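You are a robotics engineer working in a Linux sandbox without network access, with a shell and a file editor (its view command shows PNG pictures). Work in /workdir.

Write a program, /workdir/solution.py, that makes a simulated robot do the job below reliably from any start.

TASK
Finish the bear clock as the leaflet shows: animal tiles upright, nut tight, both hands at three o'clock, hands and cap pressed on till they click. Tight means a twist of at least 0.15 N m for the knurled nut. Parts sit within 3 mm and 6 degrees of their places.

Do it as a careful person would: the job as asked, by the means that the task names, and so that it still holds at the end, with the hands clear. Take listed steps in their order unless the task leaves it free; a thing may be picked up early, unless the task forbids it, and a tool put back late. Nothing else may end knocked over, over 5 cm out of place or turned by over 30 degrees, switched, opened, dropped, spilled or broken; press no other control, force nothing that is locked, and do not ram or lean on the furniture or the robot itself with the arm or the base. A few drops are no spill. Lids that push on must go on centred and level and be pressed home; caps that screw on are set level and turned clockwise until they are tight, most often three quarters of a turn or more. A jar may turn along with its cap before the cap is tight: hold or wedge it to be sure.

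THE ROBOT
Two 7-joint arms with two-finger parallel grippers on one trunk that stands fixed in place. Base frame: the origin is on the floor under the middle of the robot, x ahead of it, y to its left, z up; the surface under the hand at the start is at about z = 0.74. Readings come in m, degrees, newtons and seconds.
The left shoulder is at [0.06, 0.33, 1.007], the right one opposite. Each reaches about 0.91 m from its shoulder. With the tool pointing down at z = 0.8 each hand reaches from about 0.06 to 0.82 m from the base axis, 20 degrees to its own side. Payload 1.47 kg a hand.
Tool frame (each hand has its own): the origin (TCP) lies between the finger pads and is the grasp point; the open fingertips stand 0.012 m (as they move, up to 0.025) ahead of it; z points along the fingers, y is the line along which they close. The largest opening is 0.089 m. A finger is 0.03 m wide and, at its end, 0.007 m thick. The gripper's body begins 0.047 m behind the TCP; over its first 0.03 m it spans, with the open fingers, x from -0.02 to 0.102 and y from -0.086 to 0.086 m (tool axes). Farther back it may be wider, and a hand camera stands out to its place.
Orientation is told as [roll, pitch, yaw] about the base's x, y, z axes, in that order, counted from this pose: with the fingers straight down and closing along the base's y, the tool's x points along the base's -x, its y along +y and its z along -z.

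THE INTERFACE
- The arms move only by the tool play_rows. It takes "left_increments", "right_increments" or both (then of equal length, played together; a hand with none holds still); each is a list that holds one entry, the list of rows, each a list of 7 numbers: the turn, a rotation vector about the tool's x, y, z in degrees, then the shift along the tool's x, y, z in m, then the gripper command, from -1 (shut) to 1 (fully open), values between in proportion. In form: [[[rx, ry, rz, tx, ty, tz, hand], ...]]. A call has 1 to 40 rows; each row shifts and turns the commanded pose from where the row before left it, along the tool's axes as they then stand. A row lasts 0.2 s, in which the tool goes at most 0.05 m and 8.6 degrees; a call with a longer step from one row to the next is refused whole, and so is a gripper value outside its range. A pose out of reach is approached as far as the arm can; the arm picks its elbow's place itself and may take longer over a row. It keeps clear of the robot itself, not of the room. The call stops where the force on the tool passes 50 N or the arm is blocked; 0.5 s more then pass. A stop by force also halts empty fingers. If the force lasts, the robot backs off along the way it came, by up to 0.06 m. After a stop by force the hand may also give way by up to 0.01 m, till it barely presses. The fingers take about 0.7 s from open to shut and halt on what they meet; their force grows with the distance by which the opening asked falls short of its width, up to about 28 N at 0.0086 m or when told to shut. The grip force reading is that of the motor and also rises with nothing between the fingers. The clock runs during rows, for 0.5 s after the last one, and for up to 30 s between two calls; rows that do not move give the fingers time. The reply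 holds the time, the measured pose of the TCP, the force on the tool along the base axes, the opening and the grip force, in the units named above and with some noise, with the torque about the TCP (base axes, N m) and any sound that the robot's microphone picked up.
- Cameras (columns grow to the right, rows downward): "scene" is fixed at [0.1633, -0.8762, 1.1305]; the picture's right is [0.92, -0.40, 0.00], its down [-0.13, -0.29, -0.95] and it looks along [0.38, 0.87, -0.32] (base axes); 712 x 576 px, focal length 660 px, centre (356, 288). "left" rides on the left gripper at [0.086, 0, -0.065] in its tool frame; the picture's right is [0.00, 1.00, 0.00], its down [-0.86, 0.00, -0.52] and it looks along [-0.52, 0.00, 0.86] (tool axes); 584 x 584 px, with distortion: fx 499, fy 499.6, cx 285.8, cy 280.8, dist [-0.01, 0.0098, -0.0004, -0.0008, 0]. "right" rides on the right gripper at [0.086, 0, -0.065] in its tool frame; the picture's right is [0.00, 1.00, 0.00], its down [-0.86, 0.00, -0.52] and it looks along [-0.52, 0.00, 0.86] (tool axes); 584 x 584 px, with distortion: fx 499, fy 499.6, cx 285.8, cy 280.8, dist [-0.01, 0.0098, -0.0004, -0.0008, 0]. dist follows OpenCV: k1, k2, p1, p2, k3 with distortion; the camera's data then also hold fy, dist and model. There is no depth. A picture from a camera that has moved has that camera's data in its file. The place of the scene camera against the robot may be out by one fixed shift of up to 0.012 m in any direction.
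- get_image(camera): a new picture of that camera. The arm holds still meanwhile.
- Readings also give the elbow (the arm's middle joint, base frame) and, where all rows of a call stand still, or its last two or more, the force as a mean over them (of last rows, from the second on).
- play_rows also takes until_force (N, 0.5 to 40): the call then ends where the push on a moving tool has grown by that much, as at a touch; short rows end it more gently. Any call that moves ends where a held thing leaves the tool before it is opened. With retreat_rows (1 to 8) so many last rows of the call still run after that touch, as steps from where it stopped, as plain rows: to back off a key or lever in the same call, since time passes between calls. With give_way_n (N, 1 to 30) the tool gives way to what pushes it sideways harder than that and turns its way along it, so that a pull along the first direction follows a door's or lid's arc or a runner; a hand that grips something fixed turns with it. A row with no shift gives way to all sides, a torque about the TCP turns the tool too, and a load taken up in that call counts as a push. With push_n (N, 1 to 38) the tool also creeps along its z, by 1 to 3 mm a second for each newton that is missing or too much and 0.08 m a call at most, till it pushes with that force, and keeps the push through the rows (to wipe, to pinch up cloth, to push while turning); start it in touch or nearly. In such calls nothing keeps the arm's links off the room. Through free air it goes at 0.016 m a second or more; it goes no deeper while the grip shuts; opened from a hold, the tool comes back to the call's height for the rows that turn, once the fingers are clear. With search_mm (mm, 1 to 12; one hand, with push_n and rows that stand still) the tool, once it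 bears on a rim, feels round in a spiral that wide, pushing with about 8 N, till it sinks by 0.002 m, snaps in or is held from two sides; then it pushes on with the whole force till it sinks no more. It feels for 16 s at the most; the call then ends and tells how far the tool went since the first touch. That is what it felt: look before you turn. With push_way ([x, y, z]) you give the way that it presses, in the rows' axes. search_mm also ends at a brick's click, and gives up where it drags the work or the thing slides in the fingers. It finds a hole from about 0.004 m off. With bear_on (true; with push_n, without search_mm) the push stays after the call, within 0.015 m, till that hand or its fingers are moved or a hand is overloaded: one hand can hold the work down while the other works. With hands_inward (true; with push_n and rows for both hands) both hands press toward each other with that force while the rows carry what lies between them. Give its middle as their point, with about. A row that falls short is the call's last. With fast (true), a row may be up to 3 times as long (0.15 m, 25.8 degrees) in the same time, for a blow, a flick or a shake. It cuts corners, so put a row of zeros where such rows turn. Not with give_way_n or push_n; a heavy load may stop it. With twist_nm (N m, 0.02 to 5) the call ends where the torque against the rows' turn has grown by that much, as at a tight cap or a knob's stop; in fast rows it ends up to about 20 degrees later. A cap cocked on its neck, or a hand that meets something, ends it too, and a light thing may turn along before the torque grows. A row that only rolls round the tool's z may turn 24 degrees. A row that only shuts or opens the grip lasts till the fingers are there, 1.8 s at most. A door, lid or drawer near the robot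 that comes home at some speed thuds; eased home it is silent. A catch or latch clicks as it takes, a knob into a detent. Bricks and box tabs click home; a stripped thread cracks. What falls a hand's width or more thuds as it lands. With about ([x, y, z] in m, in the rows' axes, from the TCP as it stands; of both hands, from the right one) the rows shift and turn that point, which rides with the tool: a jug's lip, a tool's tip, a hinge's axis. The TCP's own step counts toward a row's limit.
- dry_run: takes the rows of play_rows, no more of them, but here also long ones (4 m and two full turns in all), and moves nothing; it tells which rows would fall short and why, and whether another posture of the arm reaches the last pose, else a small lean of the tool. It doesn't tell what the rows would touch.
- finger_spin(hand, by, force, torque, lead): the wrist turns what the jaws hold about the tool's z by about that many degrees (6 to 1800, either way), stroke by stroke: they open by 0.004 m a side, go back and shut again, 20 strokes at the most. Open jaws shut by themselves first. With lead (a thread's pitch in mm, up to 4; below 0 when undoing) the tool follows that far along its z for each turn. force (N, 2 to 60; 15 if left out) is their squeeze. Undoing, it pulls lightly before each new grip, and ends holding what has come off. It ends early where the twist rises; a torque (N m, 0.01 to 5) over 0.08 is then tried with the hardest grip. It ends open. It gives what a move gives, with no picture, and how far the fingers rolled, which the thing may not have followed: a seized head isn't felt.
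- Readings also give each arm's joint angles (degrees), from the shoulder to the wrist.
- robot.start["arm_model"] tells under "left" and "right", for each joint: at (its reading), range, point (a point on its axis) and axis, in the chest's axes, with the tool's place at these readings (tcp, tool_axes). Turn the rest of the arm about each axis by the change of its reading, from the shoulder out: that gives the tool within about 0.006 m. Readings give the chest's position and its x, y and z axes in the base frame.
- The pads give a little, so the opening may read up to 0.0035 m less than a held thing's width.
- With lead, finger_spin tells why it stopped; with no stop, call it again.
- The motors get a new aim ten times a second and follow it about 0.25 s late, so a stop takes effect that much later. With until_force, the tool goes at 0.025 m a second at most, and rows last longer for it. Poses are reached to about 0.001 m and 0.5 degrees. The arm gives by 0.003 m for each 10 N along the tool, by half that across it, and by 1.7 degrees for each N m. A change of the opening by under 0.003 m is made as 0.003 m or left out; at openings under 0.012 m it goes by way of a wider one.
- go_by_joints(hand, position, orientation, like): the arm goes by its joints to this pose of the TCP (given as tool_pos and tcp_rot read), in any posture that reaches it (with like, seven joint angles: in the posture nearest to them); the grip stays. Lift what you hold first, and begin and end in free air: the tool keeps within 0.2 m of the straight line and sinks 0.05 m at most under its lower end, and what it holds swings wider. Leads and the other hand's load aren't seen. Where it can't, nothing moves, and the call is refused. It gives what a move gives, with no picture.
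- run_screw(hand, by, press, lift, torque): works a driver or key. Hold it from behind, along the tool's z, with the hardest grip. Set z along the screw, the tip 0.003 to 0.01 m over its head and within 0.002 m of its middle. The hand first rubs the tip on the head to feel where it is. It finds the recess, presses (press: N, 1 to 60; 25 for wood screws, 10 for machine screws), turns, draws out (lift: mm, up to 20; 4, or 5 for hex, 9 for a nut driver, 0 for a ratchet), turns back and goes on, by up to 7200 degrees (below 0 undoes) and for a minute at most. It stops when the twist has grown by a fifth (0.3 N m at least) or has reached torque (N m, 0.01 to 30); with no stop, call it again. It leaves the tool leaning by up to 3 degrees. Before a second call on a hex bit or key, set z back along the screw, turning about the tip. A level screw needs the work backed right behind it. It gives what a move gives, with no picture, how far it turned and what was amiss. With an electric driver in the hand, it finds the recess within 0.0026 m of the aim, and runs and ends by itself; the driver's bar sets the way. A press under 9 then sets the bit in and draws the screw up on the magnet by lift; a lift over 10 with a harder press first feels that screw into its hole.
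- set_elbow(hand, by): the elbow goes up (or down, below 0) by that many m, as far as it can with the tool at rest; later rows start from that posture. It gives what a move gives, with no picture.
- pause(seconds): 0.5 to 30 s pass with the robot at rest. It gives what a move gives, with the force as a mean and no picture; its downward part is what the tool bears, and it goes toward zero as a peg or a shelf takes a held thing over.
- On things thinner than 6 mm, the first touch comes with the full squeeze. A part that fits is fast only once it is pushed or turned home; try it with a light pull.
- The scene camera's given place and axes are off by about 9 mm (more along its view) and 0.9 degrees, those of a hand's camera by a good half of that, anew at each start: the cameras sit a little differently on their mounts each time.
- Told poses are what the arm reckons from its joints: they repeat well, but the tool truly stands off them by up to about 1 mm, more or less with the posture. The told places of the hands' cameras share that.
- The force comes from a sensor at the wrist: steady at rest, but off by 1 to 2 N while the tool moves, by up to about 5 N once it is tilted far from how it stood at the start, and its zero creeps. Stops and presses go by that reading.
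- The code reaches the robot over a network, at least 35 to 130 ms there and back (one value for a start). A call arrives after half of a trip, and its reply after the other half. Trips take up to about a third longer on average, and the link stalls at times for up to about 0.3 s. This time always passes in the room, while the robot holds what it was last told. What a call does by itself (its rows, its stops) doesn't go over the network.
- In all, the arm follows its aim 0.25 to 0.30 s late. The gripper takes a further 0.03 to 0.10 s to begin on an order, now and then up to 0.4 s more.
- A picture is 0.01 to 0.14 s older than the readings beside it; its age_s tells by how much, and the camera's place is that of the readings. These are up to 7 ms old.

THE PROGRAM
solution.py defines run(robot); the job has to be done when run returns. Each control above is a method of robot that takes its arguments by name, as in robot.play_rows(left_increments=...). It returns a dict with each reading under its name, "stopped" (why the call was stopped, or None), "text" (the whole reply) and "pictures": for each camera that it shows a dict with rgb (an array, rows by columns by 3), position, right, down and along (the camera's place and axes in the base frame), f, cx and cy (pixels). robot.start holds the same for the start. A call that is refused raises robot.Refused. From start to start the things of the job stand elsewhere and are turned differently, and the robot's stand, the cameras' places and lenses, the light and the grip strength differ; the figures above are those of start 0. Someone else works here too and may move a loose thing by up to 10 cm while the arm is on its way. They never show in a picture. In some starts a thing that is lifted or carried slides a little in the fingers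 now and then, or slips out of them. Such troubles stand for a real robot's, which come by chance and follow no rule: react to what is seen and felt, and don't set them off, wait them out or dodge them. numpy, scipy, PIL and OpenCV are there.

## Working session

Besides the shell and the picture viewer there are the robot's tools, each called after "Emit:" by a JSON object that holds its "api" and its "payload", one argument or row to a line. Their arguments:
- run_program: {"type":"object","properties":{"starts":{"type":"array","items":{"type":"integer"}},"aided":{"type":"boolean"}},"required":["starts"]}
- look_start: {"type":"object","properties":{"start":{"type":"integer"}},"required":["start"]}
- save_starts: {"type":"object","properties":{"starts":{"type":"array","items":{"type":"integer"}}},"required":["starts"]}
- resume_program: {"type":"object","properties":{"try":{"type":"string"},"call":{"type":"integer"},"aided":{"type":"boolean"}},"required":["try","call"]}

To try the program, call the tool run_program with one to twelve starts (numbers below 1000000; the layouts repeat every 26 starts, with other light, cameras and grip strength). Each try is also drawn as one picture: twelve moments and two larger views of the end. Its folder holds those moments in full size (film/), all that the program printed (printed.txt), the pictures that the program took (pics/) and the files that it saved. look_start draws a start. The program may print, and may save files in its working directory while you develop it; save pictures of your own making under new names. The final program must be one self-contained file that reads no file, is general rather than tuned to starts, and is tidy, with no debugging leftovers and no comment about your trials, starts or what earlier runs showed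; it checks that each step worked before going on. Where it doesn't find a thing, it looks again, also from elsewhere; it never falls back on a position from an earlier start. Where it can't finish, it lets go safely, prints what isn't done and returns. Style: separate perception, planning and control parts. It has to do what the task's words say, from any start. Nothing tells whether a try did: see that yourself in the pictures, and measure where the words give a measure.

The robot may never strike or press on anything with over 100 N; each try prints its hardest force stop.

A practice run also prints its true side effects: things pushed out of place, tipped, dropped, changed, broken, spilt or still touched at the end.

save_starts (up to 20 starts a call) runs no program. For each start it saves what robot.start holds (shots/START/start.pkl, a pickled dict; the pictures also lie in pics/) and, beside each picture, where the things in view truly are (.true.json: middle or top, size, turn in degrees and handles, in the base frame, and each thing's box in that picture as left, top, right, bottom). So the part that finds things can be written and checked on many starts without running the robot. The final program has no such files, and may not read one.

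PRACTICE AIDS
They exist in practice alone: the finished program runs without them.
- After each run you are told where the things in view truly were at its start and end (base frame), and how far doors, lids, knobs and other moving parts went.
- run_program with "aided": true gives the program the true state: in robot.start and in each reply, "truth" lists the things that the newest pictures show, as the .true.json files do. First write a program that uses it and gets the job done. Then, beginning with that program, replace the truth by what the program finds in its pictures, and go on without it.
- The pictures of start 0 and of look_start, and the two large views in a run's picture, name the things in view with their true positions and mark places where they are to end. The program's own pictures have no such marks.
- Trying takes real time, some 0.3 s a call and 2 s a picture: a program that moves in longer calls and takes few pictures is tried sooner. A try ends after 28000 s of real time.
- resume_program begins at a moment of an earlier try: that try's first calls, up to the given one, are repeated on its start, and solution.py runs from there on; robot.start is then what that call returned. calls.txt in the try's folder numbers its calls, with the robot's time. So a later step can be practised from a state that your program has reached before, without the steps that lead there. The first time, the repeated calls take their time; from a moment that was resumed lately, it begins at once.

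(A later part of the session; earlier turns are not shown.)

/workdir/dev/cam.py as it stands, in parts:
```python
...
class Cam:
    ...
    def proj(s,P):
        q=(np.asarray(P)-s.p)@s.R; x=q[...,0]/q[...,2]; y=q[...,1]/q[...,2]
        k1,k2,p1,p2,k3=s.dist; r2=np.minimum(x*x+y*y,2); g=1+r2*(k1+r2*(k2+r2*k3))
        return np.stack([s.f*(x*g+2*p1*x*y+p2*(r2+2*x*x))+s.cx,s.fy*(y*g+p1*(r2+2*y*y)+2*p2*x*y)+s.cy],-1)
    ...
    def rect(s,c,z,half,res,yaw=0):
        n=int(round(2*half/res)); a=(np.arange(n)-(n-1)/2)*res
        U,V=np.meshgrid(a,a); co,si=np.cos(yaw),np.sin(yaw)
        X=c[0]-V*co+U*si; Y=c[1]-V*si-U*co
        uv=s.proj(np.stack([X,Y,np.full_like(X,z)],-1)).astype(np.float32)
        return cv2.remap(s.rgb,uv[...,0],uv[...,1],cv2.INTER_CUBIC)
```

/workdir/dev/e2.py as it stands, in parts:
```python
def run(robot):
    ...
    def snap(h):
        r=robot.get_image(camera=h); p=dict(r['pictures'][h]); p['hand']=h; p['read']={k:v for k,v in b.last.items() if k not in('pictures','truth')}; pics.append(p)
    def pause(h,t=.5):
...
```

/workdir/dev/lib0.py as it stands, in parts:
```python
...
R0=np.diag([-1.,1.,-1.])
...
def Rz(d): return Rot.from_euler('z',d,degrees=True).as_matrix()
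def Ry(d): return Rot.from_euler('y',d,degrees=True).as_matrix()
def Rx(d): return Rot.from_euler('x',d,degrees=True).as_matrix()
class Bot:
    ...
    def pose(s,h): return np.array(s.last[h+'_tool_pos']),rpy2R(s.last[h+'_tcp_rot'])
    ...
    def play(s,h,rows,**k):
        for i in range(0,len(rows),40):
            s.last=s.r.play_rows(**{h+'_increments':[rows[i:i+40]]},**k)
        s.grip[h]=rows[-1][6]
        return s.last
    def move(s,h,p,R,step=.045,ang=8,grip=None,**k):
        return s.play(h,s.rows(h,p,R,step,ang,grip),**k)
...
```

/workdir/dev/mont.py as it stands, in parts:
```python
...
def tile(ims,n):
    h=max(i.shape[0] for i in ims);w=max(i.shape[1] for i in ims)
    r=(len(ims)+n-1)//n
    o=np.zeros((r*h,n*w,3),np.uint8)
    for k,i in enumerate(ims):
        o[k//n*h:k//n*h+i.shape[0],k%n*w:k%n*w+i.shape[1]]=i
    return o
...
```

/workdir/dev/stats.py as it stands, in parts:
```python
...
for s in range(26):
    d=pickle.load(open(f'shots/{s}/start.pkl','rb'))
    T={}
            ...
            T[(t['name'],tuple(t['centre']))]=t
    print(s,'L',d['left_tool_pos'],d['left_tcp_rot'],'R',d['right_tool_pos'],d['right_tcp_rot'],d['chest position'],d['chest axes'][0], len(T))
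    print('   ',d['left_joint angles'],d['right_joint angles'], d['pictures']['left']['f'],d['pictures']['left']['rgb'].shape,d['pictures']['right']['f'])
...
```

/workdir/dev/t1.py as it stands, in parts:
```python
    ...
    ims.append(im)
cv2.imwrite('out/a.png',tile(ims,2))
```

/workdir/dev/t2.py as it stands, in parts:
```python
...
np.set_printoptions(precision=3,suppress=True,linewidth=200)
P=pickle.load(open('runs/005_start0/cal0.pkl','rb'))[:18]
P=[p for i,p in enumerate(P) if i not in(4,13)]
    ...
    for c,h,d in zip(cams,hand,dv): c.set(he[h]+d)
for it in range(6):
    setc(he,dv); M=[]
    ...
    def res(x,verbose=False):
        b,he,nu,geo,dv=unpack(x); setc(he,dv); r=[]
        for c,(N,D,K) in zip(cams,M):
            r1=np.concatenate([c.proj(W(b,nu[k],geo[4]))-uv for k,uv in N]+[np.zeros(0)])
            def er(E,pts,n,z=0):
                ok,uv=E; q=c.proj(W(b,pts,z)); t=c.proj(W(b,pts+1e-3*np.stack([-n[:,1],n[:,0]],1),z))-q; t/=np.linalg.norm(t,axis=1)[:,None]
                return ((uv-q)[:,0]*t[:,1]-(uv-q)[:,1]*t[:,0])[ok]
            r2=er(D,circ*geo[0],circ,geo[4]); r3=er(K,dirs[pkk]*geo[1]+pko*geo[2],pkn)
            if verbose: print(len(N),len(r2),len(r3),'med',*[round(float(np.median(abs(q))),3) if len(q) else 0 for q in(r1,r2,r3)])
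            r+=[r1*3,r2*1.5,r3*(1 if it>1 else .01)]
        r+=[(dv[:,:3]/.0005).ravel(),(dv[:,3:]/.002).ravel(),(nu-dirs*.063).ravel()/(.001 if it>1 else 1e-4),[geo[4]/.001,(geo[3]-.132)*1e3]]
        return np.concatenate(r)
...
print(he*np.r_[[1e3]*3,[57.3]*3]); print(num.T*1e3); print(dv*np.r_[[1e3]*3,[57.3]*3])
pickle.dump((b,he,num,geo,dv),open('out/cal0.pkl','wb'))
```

```bash
cd /workdir; cat > dev/t3.py <<'E'
import sys; sys.path.insert(0,'dev')
import pickle; from cam import *; from mont import tile
ims=[]
for s in range(26):
    d=pickle.load(open(f'shots/{s}/start.pkl','rb'))
    best=None
    for k in('left','right','scene'):
        c=Cam(d['pictures'][k]); im=c.rect([.66,0],.77,.3,.002).astype(np.float32)
        wood=((im[...,0]-im[...,2])/(im.sum(2)+1)>.09).astype(np.float32)-.3
        wood[im.sum(2)==0]=0
        y,x=np.mgrid[-75:76,-75:76]*.002; r=np.hypot(x,y); K=((r>.083)&(r<.13))*1.-(r<.077)*1.-((r>.137)&(r<.15))*1.
        sc=cv2.filter2D(wood,-1,K); i,j=np.unravel_index(sc.argmax(),sc.shape)
        if best is None or sc.max()>best[0]: best=(sc.max(),k,.66-(i-149.5)*.002,-(j-149.5)*.002,c)
    print(s,best[1],np.round(best[2:4],3),end=' | ')
    ims.append(best[4].rect(best[2:4],.77,.2,.0017)[...,::-1].copy()); cv2.putText(ims[-1],str(s),(5,20),0,.7,(0,0,255),2)
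cv2.imwrite('out/a.png',tile(ims,7))
E
time python3 dev/t3.py
```

```text
0 scene [0.637 0.013] | 1 left [0.583 0.107] | 2 scene [0.645 0.067] | 3 scene [ 0.611 -0.047] | 4 left [0.683 0.107] | 5 scene [0.679 0.071] | 6 scene [0.685 0.101] | 7 left [ 0.673 -0.029] | 8 scene [0.707 0.079] | 9 right [ 0.627 -0.039] | 10 scene [0.651 0.083] | 11 left [0.583 0.057] | 12 scene [0.629 0.073] | 13 right [ 0.679 -0.103] | 14 scene [ 0.607 -0.063] | 15 scene [0.607 0.023] | 16 scene [0.585 0.039] | 17 right [ 0.619 -0.051] | 18 scene [ 0.643 -0.063] | 19 scene [ 0.673 -0.089] | 20 scene [ 0.621 -0.067] | 21 left [0.625 0.009] | 22 scene [0.689 0.011] | 23 scene [ 0.683 -0.047] | 24 right [ 0.585 -0.099] | 25 scene [0.685 0.007] | 
real	0m1.645s
user	0m1.490s
sys	0m0.301s
```

View /workdir/out/a.png

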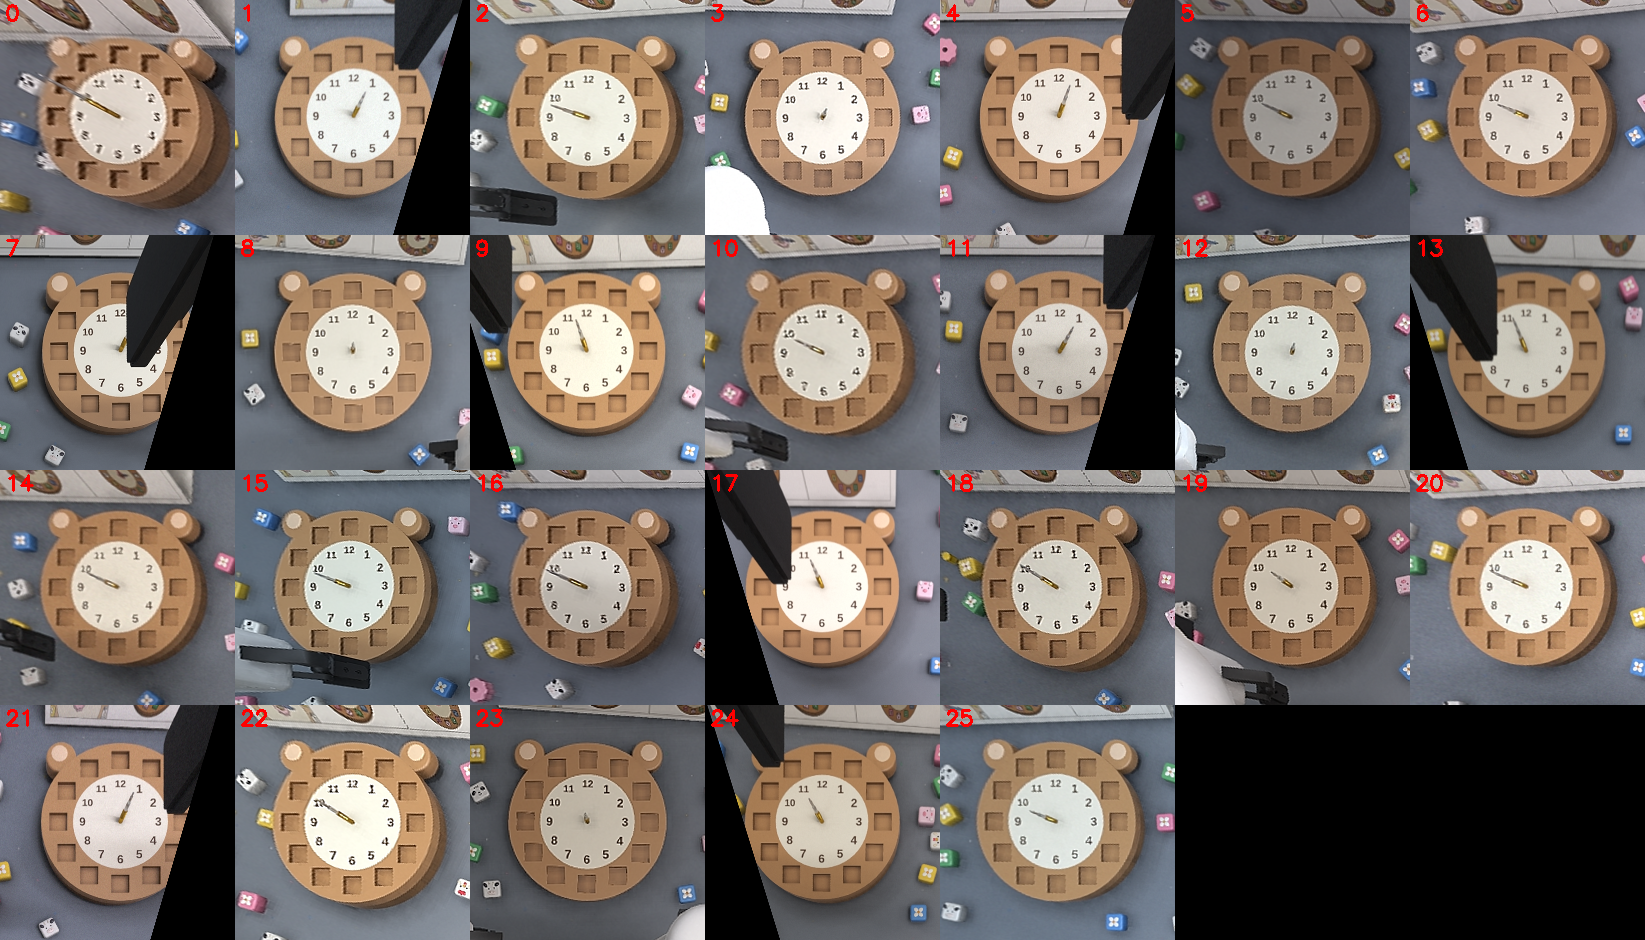

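```bash
cd /workdir; cat > dev/t4.py <<'E'
import sys; sys.path.insert(0,'dev')
import pickle; from cam import *; from mont import tile
ims=[]
for s in (0,8,3,13,10,19,4,24):
    d=pickle.load(open(f'shots/{s}/start.pkl','rb'))
    c=Cam(d['pictures']['scene']); im=c.rect([.7,0],.74,.85,.004)[...,::-1].copy(); n=im.shape[0]
    for v in np.arange(-.8,.81,.2): cv2.line(im,(int(n/2-v/.004),0),(int(n/2-v/.004),n),(0,255,255) if abs(v)>.01 else (0,0,255),1)
    for v in np.arange(0,1.5,.2): cv2.line(im,(0,int(n/2-(v-.7)/.004)),(n,int(n/2-(v-.7)/.004)),(0,255,255) if abs(v-1)>.01 else (0,0,255),1)
    cv2.putText(im,str(s),(5,20),0,.7,(0,0,255),2); ims.append(im)
cv2.imwrite('out/a.png',tile(ims,4))
E
python3 dev/t4.py
```

```text
(no output)
```

View /workdir/out/a.png

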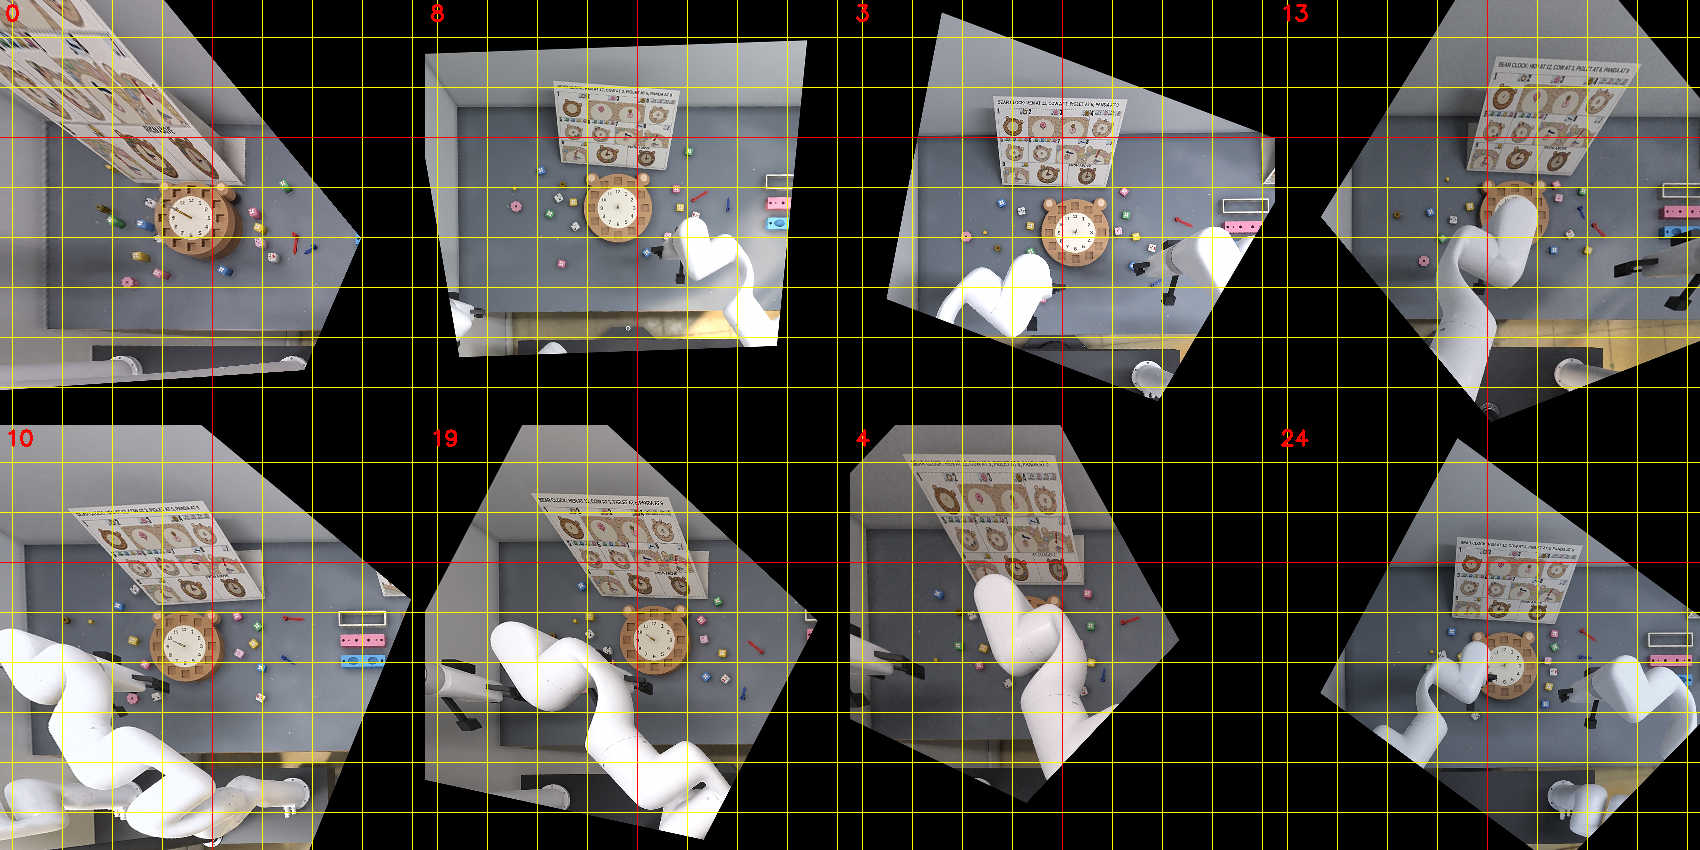

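View /workdir/runs/005_start0/film.png

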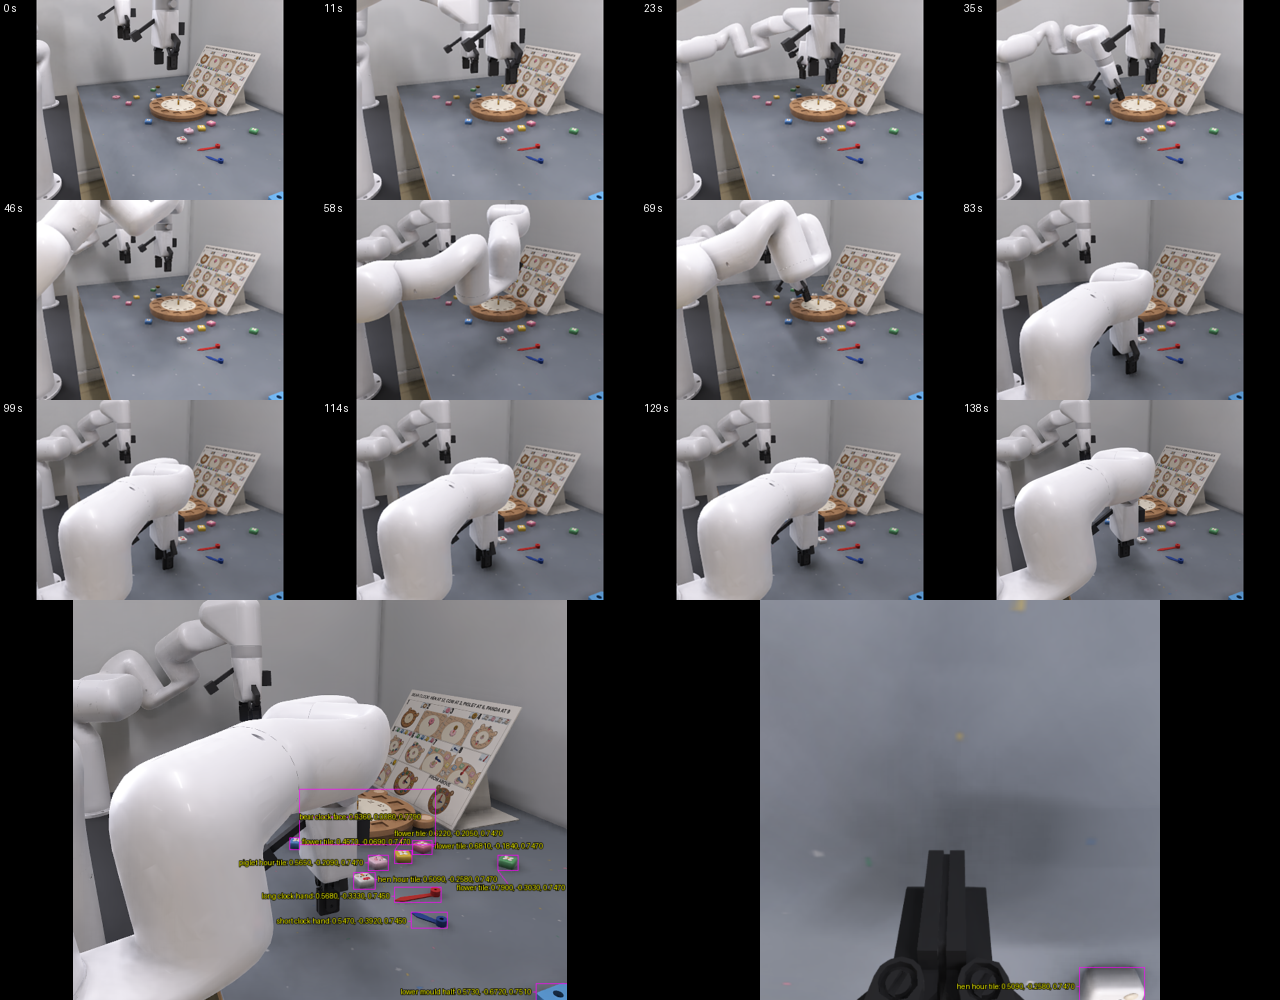

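```bash
cd /workdir; cat > dev/kin0.py <<'E'
class Kinematics:
    def __init__(self, model, chest):
        self.zero=np.radians(model['at']); self.limits=np.array(model['range'])
        self.points=np.array(model['point'])+chest
        ax=np.array(model['axis'],float); self.axes=ax/np.linalg.norm(ax,axis=1)[:,None]
        self.tcp=np.array(model['tcp'])+chest; self.frame=np.array(model['tool_axes']).T
    def forward(self,q):
        q=np.atleast_2d(q); n=len(q); R=np.tile(np.eye(3),(n,1,1)); t=np.zeros((n,3)); pts=[]; axs=[]
        for i in range(7):
            pts.append(R@self.points[i]+t); axs.append(R@self.axes[i])
            Ri=Rot.from_rotvec(np.outer(q[:,i]-self.zero[i],self.axes[i])).as_matrix()
            R=R@Ri; t=pts[-1]-R@self.points[i]
        return R@self.tcp+t,R@self.frame,np.stack(pts,1),np.stack(axs,1)
    def inverse(self,p,R):
        p=np.atleast_2d(p); R=np.reshape(R,(-1,3,3)); n=len(p)
        w=p-.247*R[:,:,2]-self.points[0]
        q=np.tile(np.radians([0,20,0,100,0,75,0.]),(n,1)); q[:,0]=np.arctan2(w[:,1],w[:,0])*self.axes[0,2]
        _,R1,_,ax=self.forward(q); M=R1.transpose(0,2,1)@R
        q[:,6]=np.arctan2(M[:,1,0]-M[:,0,1],M[:,0,0]+M[:,1,1])*np.sum(ax[:,6]*R1[:,:,2],1)
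        free=[0,1,3,4,5,6]
        for _ in range(25):
            p1,R1,pts,ax=self.forward(q)
            e=np.concatenate([p-p1,.3*Rot.from_matrix(R@R1.transpose(0,2,1)).as_rotvec()],1)
            J=np.concatenate([np.cross(ax,p1[:,None]-pts),.3*ax],2)[:,free]
            dq=np.linalg.solve(J@J.transpose(0,2,1)+1e-4*np.eye(6),J@e[...,None])[...,0]
            q[:,free]+=dq*np.minimum(1,.5/np.abs(dq).max(1,keepdims=True).clip(1e-9))
            q[:,3]=np.maximum(q[:,3],np.radians(25))
        q=(np.degrees(q)+180)%360-180
        return q,np.linalg.norm(e,axis=1)
E
cat > dev/t5.py <<'E'
exec(open('dev/lib0.py').read());exec(open('dev/kin0.py').read())
np.set_printoptions(precision=3,suppress=True,linewidth=200)
d=pickle.load(open('shots/0/start.pkl','rb'))
for h,sg in(('left',1),('right',-1)):
    K=Kinematics(d['arm_model'][h],np.array(d['chest position']))
    P=np.array([[.5,.33*sg,.77],[.63,0,.8],[.75,.33*sg,.77],[.78,.33*sg,.77],[.9,.33*sg,.76],[.4,0,.77],[.45,.1*sg,.77],[.8,0,.8]])
    R=np.array([Rz(180)@R0,R0,Rz(90)@R0,Rz(180)@R0,Ry(-45)@Rz(180)@R0,Rz(-90)@R0,Ry(-30)@Rz(180)@R0,Ry(-22)@Rz(180)@R0])
    t=time.time(); q,e=K.inverse(P,R); print(time.time()-t); print(np.c_[q,e*1000])
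E
python3 dev/t5.py
cat > dev/e3.py <<'E'
def run(robot):
    b=Bot(robot); f=open('log.txt','w')
    K={h:Kinematics(robot.start['arm_model'][h],np.array(robot.start['chest position'])) for h in('left','right')}
    def gj(h,p,R):
        q,e=K[h].inverse(np.array(p,float),R); t=time.time(); t0=b.last['t']
        b.last=robot.go_by_joints(hand=h,position=list(p),orientation=Rot.from_matrix(R@R0).as_euler('xyz',degrees=True).tolist(),like=q[0].tolist())
        log(h,f'gj {np.round(q[0])} {time.time()-t:.1f} {b.last["t"]-t0:.1f}')
    def log(h,tag):
        l=b.last; print(tag,l[h+'_tool_pos'],l[h+'_tcp_rot'],l[h+'_joint angles'],l['stopped'] or '',file=f)
    def mv(h,p,R,**k):
        t=time.time(); t0=b.last['t']; b.move(h,p,R,**k); log(h,f'mv {p} {time.time()-t:.1f} {b.last["t"]-t0:.1f}')
    gj('right',[.35,-.4,1.0],Rz(-90)@R0); print(b.last['text'][-300:],file=f)
    h='left'
    gj(h,[.63,0,.9],Rz(90)@R0)
    for ax in range(3):
        for sg in(1,-1):
            o=[]
            for i in range(7):
                r=[0,0,0,0,0,0,1]; r[3+ax]=sg*.0005; b.play(h,[r]); o.append(np.round((np.array(b.last[h+'_tool_pos'])-[.63,0,.9])*1000,1).tolist())
            print(ax,sg,o,file=f)
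    for i in range(4):
        b.play(h,[[0,0,0,0,0,.004,1]]); log(h,'down')
    mv(h,[.55,.3,.86],Rz(170)@R0); mv(h,[.7,.4,.86],Rz(-90)@R0); mv(h,[.7,.4,.86],Rz(170)@R0); mv(h,[.63,0,.86],Rz(40)@R0); mv(h,[.63,0,.86],R0); mv(h,[.5,.2,.86],Rz(40)@R0)
    mv(h,[.5,.2,.86],Rz(170)@R0);mv(h,[.88,.33,.8],Ry(-40)@Rz(180)@R0);mv(h,[.45,.2,.86],Ry(-30)@Rz(180)@R0); mv(h,[.4,.35,.95],Rz(170)@R0)
    h='right'
    mv(h,[.63,0,.86],Rz(-90)@R0);mv(h,[.63,0,.86],R0);mv(h,[.5,-.3,.86],Rz(-40)@R0);mv(h,[.5,-.3,.86],Rz(-170)@R0);mv(h,[.7,-.3,.86],Rz(90)@R0);mv(h,[.6,-.0,.86],Rz(180)@R0)
    gj(h,[.6,-.3,.86],Rz(45)@R0);gj(h,[.6,-.3,.86],Rz(-45)@R0)
    print(robot.dry_run(right_increments=[[[0,0,0,.3,0,0,1]]]),file=f)
    f.close()
E
cat dev/lib0.py dev/kin0.py dev/e3.py > solution.py
```

```text
0.006304502487182617
[[  -0.009   15.108    0.     135.251    0.      29.642   -0.01     0.   ]
 [  30.068   47.704    0.      74.771   -0.      57.525 -149.934    0.   ]
 [  -0.007   58.389    0.      60.744    0.      60.868  -90.009    0.   ]
 [  -0.004   71.36     0.      36.96     0.      71.68    -0.007    0.   ]
 [  -0.001   74.384    0.      54.479    0.033    6.137   -0.036    0.   ]
 [  44.152   19.873    0.     127.776    0.      32.351  134.151    0.   ]
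 [  28.751   14.315    0.     139.99   -94.63    13.969  120.183    0.   ]
 [  26.418   82.758    0.      25.     -11.097   59.777   30.321   78.318]]
0.005517721176147461
[[   0.019   15.141    0.     135.208   -0.002   29.648    0.018    0.   ]
 [  30.075   47.689    0.      74.806    0.002   57.502 -149.928    0.   ]
 [   0.003   58.419    0.      60.697    0.002   60.881   89.999    0.   ]
 [   0.012   71.424    0.      36.851    0.003   71.721    0.009    0.   ]
 [   0.008   74.41     0.      54.416   -0.049    6.17     0.051    0.   ]
 [  44.172   19.885    0.     127.764   -0.001   32.348  -45.83     0.   ]
 [  28.758   14.337    0.     139.966  -94.64    13.96   120.198    0.   ]
 [  26.43    82.807    0.      25.     -11.095   59.82    30.325   79.446]]
```

Emit:
{"api": "run_program", "payload": {
  "starts": [0]
}}

```text
start 0: the program ran to its end; ended at 104 s after 67 calls; force stops 0; side effects: none; picture: runs/006_start0/film.png
truly, at the start (base frame, m): cow hour tile middle [0.575, 0.173, 0.747], turned -2.0 degrees; flower tile middle [0.457, -0.069, 0.747], turned -120.0 degrees; flower tile middle [0.442, 0.177, 0.747], turned -118.0 degrees; hen hour tile middle [0.509, -0.258, 0.747], turned -179.0 degrees; flower tile middle [0.508, 0.255, 0.747], turned -86.0 degrees; piglet hour tile middle [0.565, -0.209, 0.747], turned -86.0 degrees; flower tile middle [0.643, 0.35, 0.747], turned -49.0 degrees; flower tile middle [0.622, -0.205, 0.747], turned 162.0 degrees; panda hour tile middle [0.712, 0.205, 0.747], turned -118.0 degrees; flower tile middle [0.681, -0.184, 0.747], turned -75.0 degrees; flower tile middle [0.631, 0.239, 0.747], turned -101.0 degrees; flower tile middle [0.79, -0.303, 0.747], turned -151.0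 degrees; rosette middle [0.409, 0.305, 0.744], turned 23.0 degrees; knurled nut middle [0.694, 0.402, 0.746], turned -102.0 degrees; short clock hand middle [0.547, -0.392, 0.745], turned 119.0 degrees; long clock hand middle [0.568, -0.333, 0.745], turned 83.0 degrees
truly, at the end (base frame, m): cow hour tile middle [0.575, 0.173, 0.747], turned -2.0 degrees; flower tile middle [0.457, -0.069, 0.747], turned -120.0 degrees; flower tile middle [0.442, 0.177, 0.747], turned -118.0 degrees; hen hour tile middle [0.509, -0.258, 0.747], turned -179.0 degrees; flower tile middle [0.508, 0.255, 0.747], turned -86.0 degrees; piglet hour tile middle [0.565, -0.209, 0.747], turned -86.0 degrees; flower tile middle [0.643, 0.35, 0.747], turned -49.0 degrees; flower tile middle [0.622, -0.205, 0.747], turned 162.0 degrees; panda hour tile middle [0.712, 0.205, 0.747], turned -118.0 degrees; flower tile middle [0.681, -0.184, 0.747], turned -75.0 degrees; flower tile middle [0.631, 0.239, 0.747], turned -101.0 degrees; flower tile middle [0.79, -0.303, 0.747], turned -151.0 degrees; rosette middle [0.409, 0.305, 0.744], turned 23.0 degrees; knurled nut middle [0.694, 0.402, 0.746], turned -102.0 degrees; short clock hand middle [0.547, -0.392, 0.745], turned 119.0 degrees; long clock hand middle [0.568, -0.333, 0.745], turned 83.0 degrees
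```

```bash
cd /workdir; cat $(ls -d runs/* | tail -1)/log.txt | cut -c1-700
```

```text
gj [ -14.  -36.    0.  143.    0.   73. -104.] 1.4 2.9 [0.3494, -0.3997, 0.9997] [-0.2, -0.1, -90.2] [-11.8, -35.5, -1.4, 143.0, -1.0, 72.6, -102.5] 
[0.1, -0.1, 0.0]
right_moment: [0.02, 0.02, 0.0]
right_width: 0.0889
right_finger_force: 0.0
right_joint angles: [-11.8, -35.5, -1.4, 143.0, -1.0, 72.6, -102.5]
right_elbow: [-0.0649, -0.305, 1.2761]
chest position: [0.0001, 0.0, 1.007]
chest axes: [[1.0, 0.0, 0.0], [0.0, 1.0, 0.0], [0.0, 0.0, 1.0]]
gj [ 30.  42.   0.  68.  -0.  70. -60.] 1.4 2.7 [0.6299, -0.0001, 0.9] [0.0, 0.2, 90.0] [30.7, 41.5, -1.1, 68.6, 1.0, 69.7, -60.5] 
0 1 [[-0.1, -0.0, 0.0], [-0.6, -1.1, 0.1], [0.5, -1.1, -0.2], [0.1, -2.3, 0.0], [0.1, -2.2, -0.1], [-0.5, -3.2, -0.1], [-0.5, -3.1, -0.2]]
0 -1 [[-0.5, -3.1, -0.2], [0.0, -2.2, -0.3], [-0.1, -2.3, -0.1], [0.6, -1.0, -0.3], [0.5, -1.1, -0.2], [0.0, 0.4, 0.1], [-0.1, 0.2, 0.0]]
1 1 [[-0.1, 0.2, 0.0], [-1.1, 0.3, -0.2], [-1.0, 0.3, -0.3], [-2.6, -0.3, 0.0], [-2.4, -0.2, -0.1], [-3.3, 0.4, 0.1], [-3.3, 0.4, 0.0]]
1 -1 [[-3.3, 0.4, 0.0], [-2.3, -0.1, -0.5], [-2.4, -0.1, -0.4], [-1.6, -0.3, -0.2], [-1.0, 0.6, -0.3], [-0.1, 0.1, -0.3], [-0.2, 0.1, -0.2]]
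2 1 [[-0.1, 0.1, -0.2], [-0.4, 0.1, -1.5], [-0.4, 0.1, -1.4], [-0.3, -0.1, -2.2], [-0.3, -0.1, -2.2], [-0.3, 0.3, -3.4], [-0.2, 0.3, -3.3]]
2 -1 [[-0.2, 0.3, -3.3], [-0.3, 0.2, -2.1], [-0.3, 0.2, -2.1], [0.1, 0.2, -1.3], [0.1, 0.2, -1.3], [-0.1, 0.0, -0.2], [-0.1, 0.0, -0.2]]
down [0.6301, 0.0001, 0.8952] [-0.1, 0.2, 89.9] [30.6, 41.7, -1.0, 69.1, 0.9, 69.1, -60.5] 
down [0.63, 0.0002, 0.8923] [-0.1, 0.3, 89.9] [30.6, 41.8, -1.0, 69.4, 0.9, 68.6, -60.5] 
down [0.63, 0.0002, 0.8876] [-0.1, 0.2, 89.9] [30.6, 42.0, -0.9, 69.9, 0.9, 68.0, -60.5] 
down [0.63, -0.0001, 0.8838] [-0.1, 0.2, 89.9] [30.6, 42.2, -0.9, 70.2, 0.8, 67.5, -60.5] 
mv [0.55, 0.3, 0.86] 1.6 2.9 [0.5494, 0.3009, 0.8614] [-0.2, 0.1, 170.2] [22.2, 12.1, -19.4, 121.3, 5.1, 47.3, -10.0] 
mv [0.7, 0.4, 0.86] 2.2 3.2 [0.6997, 0.3998, 0.8593] [-0.4, 0.1, -89.7] [16.1, 45.1, -33.1, 76.2, 24.8, 66.3, 71.0] 
mv [0.7, 0.4, 0.86] 2.2 3.3 [0.7004, 0.3995, 0.8608] [0.1, -0.1, 169.5] [4.5, 41.1, -15.4, 77.1, 11.3, 63.3, -22.8] 
mv [0.63, 0, 0.86] 3.0 4.1 [0.6299, -0.0006, 0.86] [-0.1, 0.0, 40.0] [21.8, 44.1, 12.7, 71.9, -9.7, 64.9, -104.9] 
mv [0.63, 0, 0.86] 1.0 1.9 [0.6301, -0.0001, 0.8595] [0.0, -0.3, 0.0] [17.0, 45.0, 20.2, 71.9, -15.8, 65.5, -141.8] 
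mv [0.5, 0.2, 0.86] 1.6 2.0 [0.4992, 0.2002, 0.8605] [-0.1, -0.1, 40.3] [0.8, 6.3, 15.8, 128.6, -2.5, 45.1, -121.4] 
mv [0.5, 0.2, 0.86] 2.3 4.1 [0.5001, 0.2001, 0.8602] [0.2, -0.2, 169.9] [8.5, 6.5, 8.0, 128.1, -1.0, 45.6, 6.9] 
mv [0.88, 0.33, 0.8] 2.0 2.7 [0.8759, 0.3277, 0.8012] [0.1, 39.6, 178.9] [-2.1, 62.6, 3.2, 66.0, -4.3, 11.9, 1.0] 
mv [0.45, 0.2, 0.86] 1.7 2.8 [0.456, 0.1935, 0.8559] [-0.5, 30.7, -179.4] [141.1, 17.9, -111.6, 160.4, 17.7, 0.2, 15.4] 
mv [0.4, 0.35, 0.95] 1.4 1.7 [0.4005, 0.3507, 0.9514] [0.1, 0.1, 170.3] [141.4, 28.6, -148.5, 142.6, 16.5, 63.2, -27.6] 
mv [0.63, 0, 0.86] 2.0 3.1 [0.6314, -0.0001, 0.8613] [0.1, -0.2, -90.1] [18.2, 45.1, 18.4, 71.0, -14.4, 66.0, -52.5] 
mv [0.63, 0, 0.86] 2.1 3.1 [0.6294, -0.0, 0.8602] [0.3, -0.2, 0.1] [8.4, 48.1, 34.1, 71.6, -26.7, 67.7, -136.6] 
mv [0.5, -0.3, 0.86] 1.5 2.2 [0.4997, -0.3006, 0.8595] [0.0, 0.0, -40.0] [-27.4, 3.9, 31.4, 132.2, -2.8, 44.5, -134.1] 
mv [0.5, -0.3, 0.86] 2.3 4.1 [0.5002, -0.3006, 0.8597] [-0.1, -0.1, -170.0] [-19.9, 3.8, 23.8, 131.9, -2.0, 44.7, -4.7] 
mv [0.7, -0.3, 0.86] 1.7 3.5 [0.7001, -0.2993, 0.8593] [0.3, 0.1, 90.1] [-3.2, 40.0, 8.4, 78.2, -6.2, 62.6, 96.1] 
mv [0.6, -0.0, 0.86] 1.4 3.0 [0.6005, -0.0002, 0.861] [0.0, 0.2, 180.0] [11.0, 40.9, 28.5, 81.3, -20.6, 62.9, 42.9] 
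gj [  3.  20.   0. 109.   0.  51. 138.] 1.4 2.8 [0.6, -0.3004, 0.8599] [0.1, 0.2, 45.0] [4.2, 20.4, -1.1, 108.8, 0.4, 51.0, 137.9] 
gj [   3.   20.    0.  109.    0.   51. -132.] 2.9 6.1 [0.6001, -0.3003, 0.8596] [0.1, 0.1, -45.1] [1.6, 20.3, 1.6, 109.1, -0.6, 50.6, -131.4] 
{'stopped': None, 'text': 'every row is in reach', 'every row is in reach': '', 'pictures': {}}
```

```bash
cd /workdir; sed -e 's/(geo\[3\]-.132)\*1e3\]/(geo[3]-.132)*1e3,(geo[1]-.105)*1e6]/' -e 's/range(6)/range(5)/' dev/t2.py > dev/t2b.py; python3 dev/t2b.py | grep -v med | head -9
cat > dev/t6.py <<'E'
import sys; sys.path.insert(0,'dev')
import pickle; from cam import *; from mont import tile
P=pickle.load(open('runs/005_start0/cal0.pkl','rb'))[:18]
P=[p for i,p in enumerate(P) if i not in(4,13)]
b,he,num,geo,dv=pickle.load(open('out/cal0.pkl','rb'))
ims=[]
for i in (6,7,14,15):
    c=Cam(P[i],he[int(P[i]['hand']=='right')]+dv[i])
    Y,Z=np.meshgrid(np.arange(-.01,.01,.0001),np.arange(.056,-.004,-.0001))
    uv=c.proj(np.stack([b[0]+0*Y,b[1]-Y,b[2]+Z],-1)).astype(np.float32)
    im=cv2.remap(c.rgb,uv[...,0],uv[...,1],cv2.INTER_CUBIC)[...,::-1].copy()
    for z in range(0,56,5): cv2.line(im,(0,560-z*10),(30,560-z*10),(0,0,255),1); cv2.putText(im,str(z),(32,565-z*10),0,.4,(0,0,255))
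    for y in range(-5,6): cv2.line(im,(100+y*10,585),(100+y*10,600),(255,0,0),1)
    print(np.degrees(np.arctan2(c.p[2]-b[2]-.03,b[0]-c.p[0])))
    ims.append(im)
cv2.imwrite('out/a.png',tile(ims,4))
E
python3 dev/t6.py
```

```text
0 [635.63    7.422 771.957   0.034] [ 78.131 104.845  15.    132.     -0.041]
1 [635.527   7.418 771.937   0.035] [ 78.128 105.047  15.    132.     -0.062]
2 [635.494   7.479 771.797   0.043] [ 78.178 104.908  15.046 132.     -0.04 ]
3 [635.479   7.503 771.766   0.044] [ 78.194 104.98   15.062 132.     -0.035]
4 [635.465   7.519 771.746   0.045] [ 78.206 105.002  15.072 132.     -0.031]
[[ 0.5    5.192 -0.51   0.001  0.04   0.003]
 [ 0.317 -1.241 -0.679  0.025 -0.005 -0.007]]
[[ 54.335  31.325  -0.03  -31.466 -54.374 -62.955 -54.23  -31.517   0.086  31.445  54.422  62.914]
 [-31.341 -54.277 -63.006 -54.738 -31.445  -0.056  31.19   54.515  62.877  54.362  31.598   0.049]]
17.410353675939216
16.978325050821855
16.026370594332185
15.392579513516297
```

View /workdir/out/a.png

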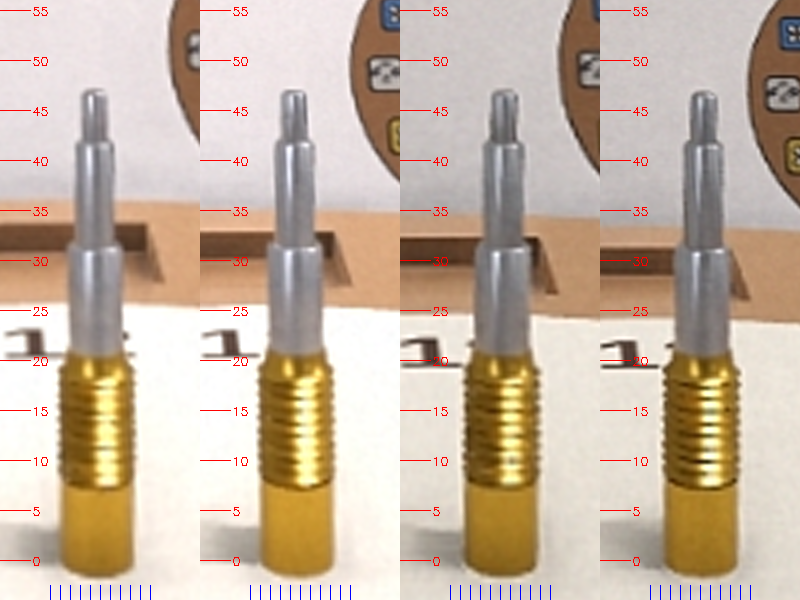

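```bash
cd /workdir; cat >> dev/lib0.py <<'E'
class Bot2(Bot):
    def __init__(s,robot):
        super().__init__(robot); s.f=open('log.txt','w',buffering=1); s.pics=[]
        s.K={h:Kinematics(robot.start['arm_model'][h],np.array(robot.start['chest position'])) for h in('left','right')} if 'arm_model' in robot.start else None
    def gj(s,h,p,R):
        q,e=s.K[h].inverse(np.array(p,float),R)
        s.last=s.r.go_by_joints(hand=h,position=[float(v) for v in p],orientation=Rot.from_matrix(R@R0).as_euler('xyz',degrees=True).tolist(),like=q[0].tolist())
    def log(s,h,tag=''):
        l=s.last; print(tag,l[h+'_tool_pos'],l[h+'_tcp_rot'],'F',l[h+'_force'],'M',l[h+'_moment'],'w',l[h+'_width'],l[h+'_finger_force'],(l['stopped'] or '')[:70],{k:v for k,v in l.items() if not k.startswith(('left_','right_','chest','left j','right j')) and k not in('t','text','stopped','truth','pictures')} or '',file=s.f)
    def snap(s,h,tag=''):
        r=s.r.get_image(camera=h); p=dict(r['pictures'][h]); p['hand']=h; p['tag']=tag; p['truth']=r.get('truth'); p['read']={k:v for k,v in s.last.items() if k not in('pictures','truth')}; s.pics.append(p); return p
    def save(s): pickle.dump(s.pics,open('pics.pkl','wb'))
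    def jaw(s,h,w): s.play(h,[[0,0,0,0,0,0,float(np.clip(w/.0445-1,-1,1))]])
E
cat > dev/e4.py <<'E'
def run(robot):
    b=Bot2(robot)
    b.gj('right',[.5,-.15,.93],Rz(-90)@R0)
    b.gj('left',[.5,.02,.99],Rx(-59)@Rz(-90)@R0)
    for yaw in (-90,180):
        b.move('right',[.5,-.15,.93],Rz(yaw)@R0)
        for w in (.089,.04,.015):
            b.jaw('right',w); b.snap('left',f'grip {yaw} {w}')
    b.gj('left',[.45,.3,1.],Rz(180)@R0)
    h='right'; b.jaw(h,.03)
    for t in (0,10,20,30,40,-15,-30):
        R=Ry(-t)@Rz(180)@R0; x=.74 if t>=0 else .38; y=-.42
        b.move(h,[x,y,.83],R); b.move(h,[x,y,.775],R); b.move(h,[x,y,.745],R,step=.002,until_force=2); b.log(h,f'tilt {t}'); b.move(h,[x,y,.83],R)
    b.jaw('right',.089)
    T=[('left',.575,.173),('left',.442,.177),('left',.508,.255),('left',.643,.35),('left',.712,.205),('left',.631,.239),('left',.409,.305),('left',.694,.402),('left',.81,.39),
       ('right',.509,-.258),('right',.565,-.209),('right',.547,-.392),('right',.568,-.333)]
    for h,x,y in T:
        if h=='right' and b.pose('left')[0][2]<.9: b.gj('left',[.45,.3,1.],Rz(180)@R0)
        if x>.8:
            R=Ry(-20)@Rz(180)@R0; b.move(h,[x-.02,y,.81],R); b.snap(h,'top'); continue
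        R=Ry(-15)@Rz(180)@R0
        b.move(h,[x-.03,y,.81],R); b.snap(h,'top')
        b.move(h,[x,y,.80],Rz(180)@R0); b.snap(h,'hover')
    b.save()
E
cat dev/kin0.py dev/lib0.py dev/e4.py > solution.py
```

```text
(no output)
```

Emit:
{"api": "run_program", "payload": {
  "starts": [0]
}}

```text
start 0: the program ran to its end; ended at 114 s after 98 calls; force stops 0; side effects: none; picture: runs/007_start0/film.png
truly, at the start (base frame, m): cow hour tile middle [0.575, 0.173, 0.747], turned -2.0 degrees; flower tile middle [0.457, -0.069, 0.747], turned -120.0 degrees; flower tile middle [0.442, 0.177, 0.747], turned -118.0 degrees; hen hour tile middle [0.509, -0.258, 0.747], turned -179.0 degrees; flower tile middle [0.508, 0.255, 0.747], turned -86.0 degrees; piglet hour tile middle [0.565, -0.209, 0.747], turned -86.0 degrees; flower tile middle [0.643, 0.35, 0.747], turned -49.0 degrees; flower tile middle [0.622, -0.205, 0.747], turned 162.0 degrees; panda hour tile middle [0.712, 0.205, 0.747], turned -118.0 degrees; flower tile middle [0.681, -0.184, 0.747], turned -75.0 degrees; flower tile middle [0.631, 0.239, 0.747], turned -101.0 degrees; flower tile middle [0.79, -0.303, 0.747], turned -151.0 degrees; rosette middle [0.409, 0.305, 0.744], turned 23.0 degrees; knurled nut middle [0.694, 0.402, 0.746], turned -102.0 degrees; short clock hand middle [0.547, -0.392, 0.745], turned 119.0 degrees; long clock hand middle [0.568, -0.333, 0.745], turned 83.0 degrees
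truly, at the end (base frame, m): cow hour tile middle [0.575, 0.173, 0.747], turned -2.0 degrees; flower tile middle [0.457, -0.069, 0.747], turned -120.0 degrees; flower tile middle [0.442, 0.177, 0.747], turned -118.0 degrees; hen hour tile middle [0.509, -0.258, 0.747], turned -179.0 degrees; flower tile middle [0.508, 0.255, 0.747], turned -86.0 degrees; piglet hour tile middle [0.565, -0.209, 0.747], turned -86.0 degrees; flower tile middle [0.643, 0.35, 0.747], turned -49.0 degrees; flower tile middle [0.622, -0.205, 0.747], turned 162.0 degrees; panda hour tile middle [0.712, 0.205, 0.747], turned -118.0 degrees; flower tile middle [0.681, -0.184, 0.747], turned -75.0 degrees; flower tile middle [0.631, 0.239, 0.747], turned -101.0 degrees; flower tile middle [0.79, -0.303, 0.747], turned -151.0 degrees; rosette middle [0.409, 0.305, 0.744], turned 23.0 degrees; knurled nut middle [0.694, 0.402, 0.746], turned -102.0 degrees; short clock hand middle [0.547, -0.392, 0.745], turned 119.0 degrees; long clock hand middle [0.568, -0.333, 0.745], turned 83.0 degrees
```

```bash
cd /workdir; D=$(ls -d runs/* | tail -1); cat $D/log.txt | cut -c1-200; cat > dev/t7.py <<'E'
import sys,glob; sys.path.insert(0,'dev')
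import pickle; from cam import *; from mont import tile
P=pickle.load(open(sorted(glob.glob('runs/*/pics.pkl'))[-1],'rb'))
b,he,num,geo,dv=pickle.load(open('out/cal0.pkl','rb'))
he=np.array([[ 0.592,1.033,-4.067,-0.352,0.473,0.204],[4.295,-3.294,-4.433,0.12,-0.547,-0.053]])/np.r_[[1e3]*3,[57.3]*3]
ims=[]
for i in (0,1,2,3,4,5):
    c=Cam(P[i],he[0]); t=np.array(P[i]['read']['right_tool_pos'])
    X,Z=np.meshgrid(np.arange(-.115,.115,.0005),np.arange(.17,-.04,-.0005))
    uv=c.proj(np.stack([t[0]+X,t[1]+0*X,t[2]+Z],-1)).astype(np.float32)
    im=cv2.remap(c.rgb,uv[...,0],uv[...,1],cv2.INTER_CUBIC)[...,::-1]; im=(255*(im/255.)**.6).astype(np.uint8).copy()
    for z in range(-40,170,20): cv2.line(im,(0,340-z*2),(460,340-z*2),(0,0,255) if z==0 else (0,200,255),1); cv2.putText(im,str(z),(2,338-z*2),0,.4,(0,0,255))
    for y in range(-100,101,20): cv2.line(im,(230+y*2,0),(230+y*2,420),(0,0,255) if y==0 else (0,200,255),1)
    ims.append(im)
print(c.p)
cv2.imwrite('out/a.png',tile(ims,3))
E
python3 dev/t7.py
```

```text
tilt 0 [0.7392, -0.4206, 0.7644] [0.1, -0.2, -179.9] F [0.2, 0.1, 0.4] M [-0.01, 0.01, 0.0] w 0.0299 0.0 stopped in row 7 (right hand): the force on the tool changed by as muc {'stopped in row 7 (righ
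tilt 10 [0.7397, -0.4201, 0.7666] [-0.3, 10.0, 179.6] F [-0.1, 0.3, 0.4] M [-0.04, -0.02, -0.03] w 0.0299 0.1 stopped in row 6 (right hand): the force on the tool changed by as muc {'stopped in row 6 
tilt 20 [0.7401, -0.4197, 0.768] [0.3, 19.8, 179.9] F [-0.2, 0.3, 0.5] M [-0.08, -0.04, -0.05] w 0.0299 0.0 stopped in row 6 (right hand): the force on the tool changed by as muc {'stopped in row 6 (r
tilt 30 [0.7402, -0.42, 0.7684] [0.0, 29.8, 179.9] F [-0.6, 0.6, 0.3] M [-0.09, -0.09, -0.05] w 0.0299 0.0 stopped in row 5 (right hand): the force on the tool changed by as muc {'stopped in row 5 (ri
tilt 40 [0.7397, -0.4191, 0.7682] [-0.1, 40.1, -179.9] F [-0.5, 0.7, 0.1] M [-0.09, -0.11, -0.08] w 0.0299 0.0 stopped in row 5 (right hand): the force on the tool changed by as muc {'stopped in row 5
tilt -15 [0.3799, -0.4201, 0.7677] [0.0, -15.4, -179.8] F [0.4, -0.4, 0.0] M [0.05, 0.07, -0.02] w 0.0299 0.1 stopped in row 6 (right hand): the force on the tool changed by as muc {'stopped in row 6 
tilt -30 [0.3795, -0.4204, 0.7687] [0.0, -30.1, -179.9] F [0.8, -0.7, 0.1] M [0.1, 0.11, -0.06] w 0.0299 0.1 stopped in row 5 (right hand): the force on the tool changed by as muc {'stopped in row 5 (
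[0.50089055 0.12436477 0.95094257]
```

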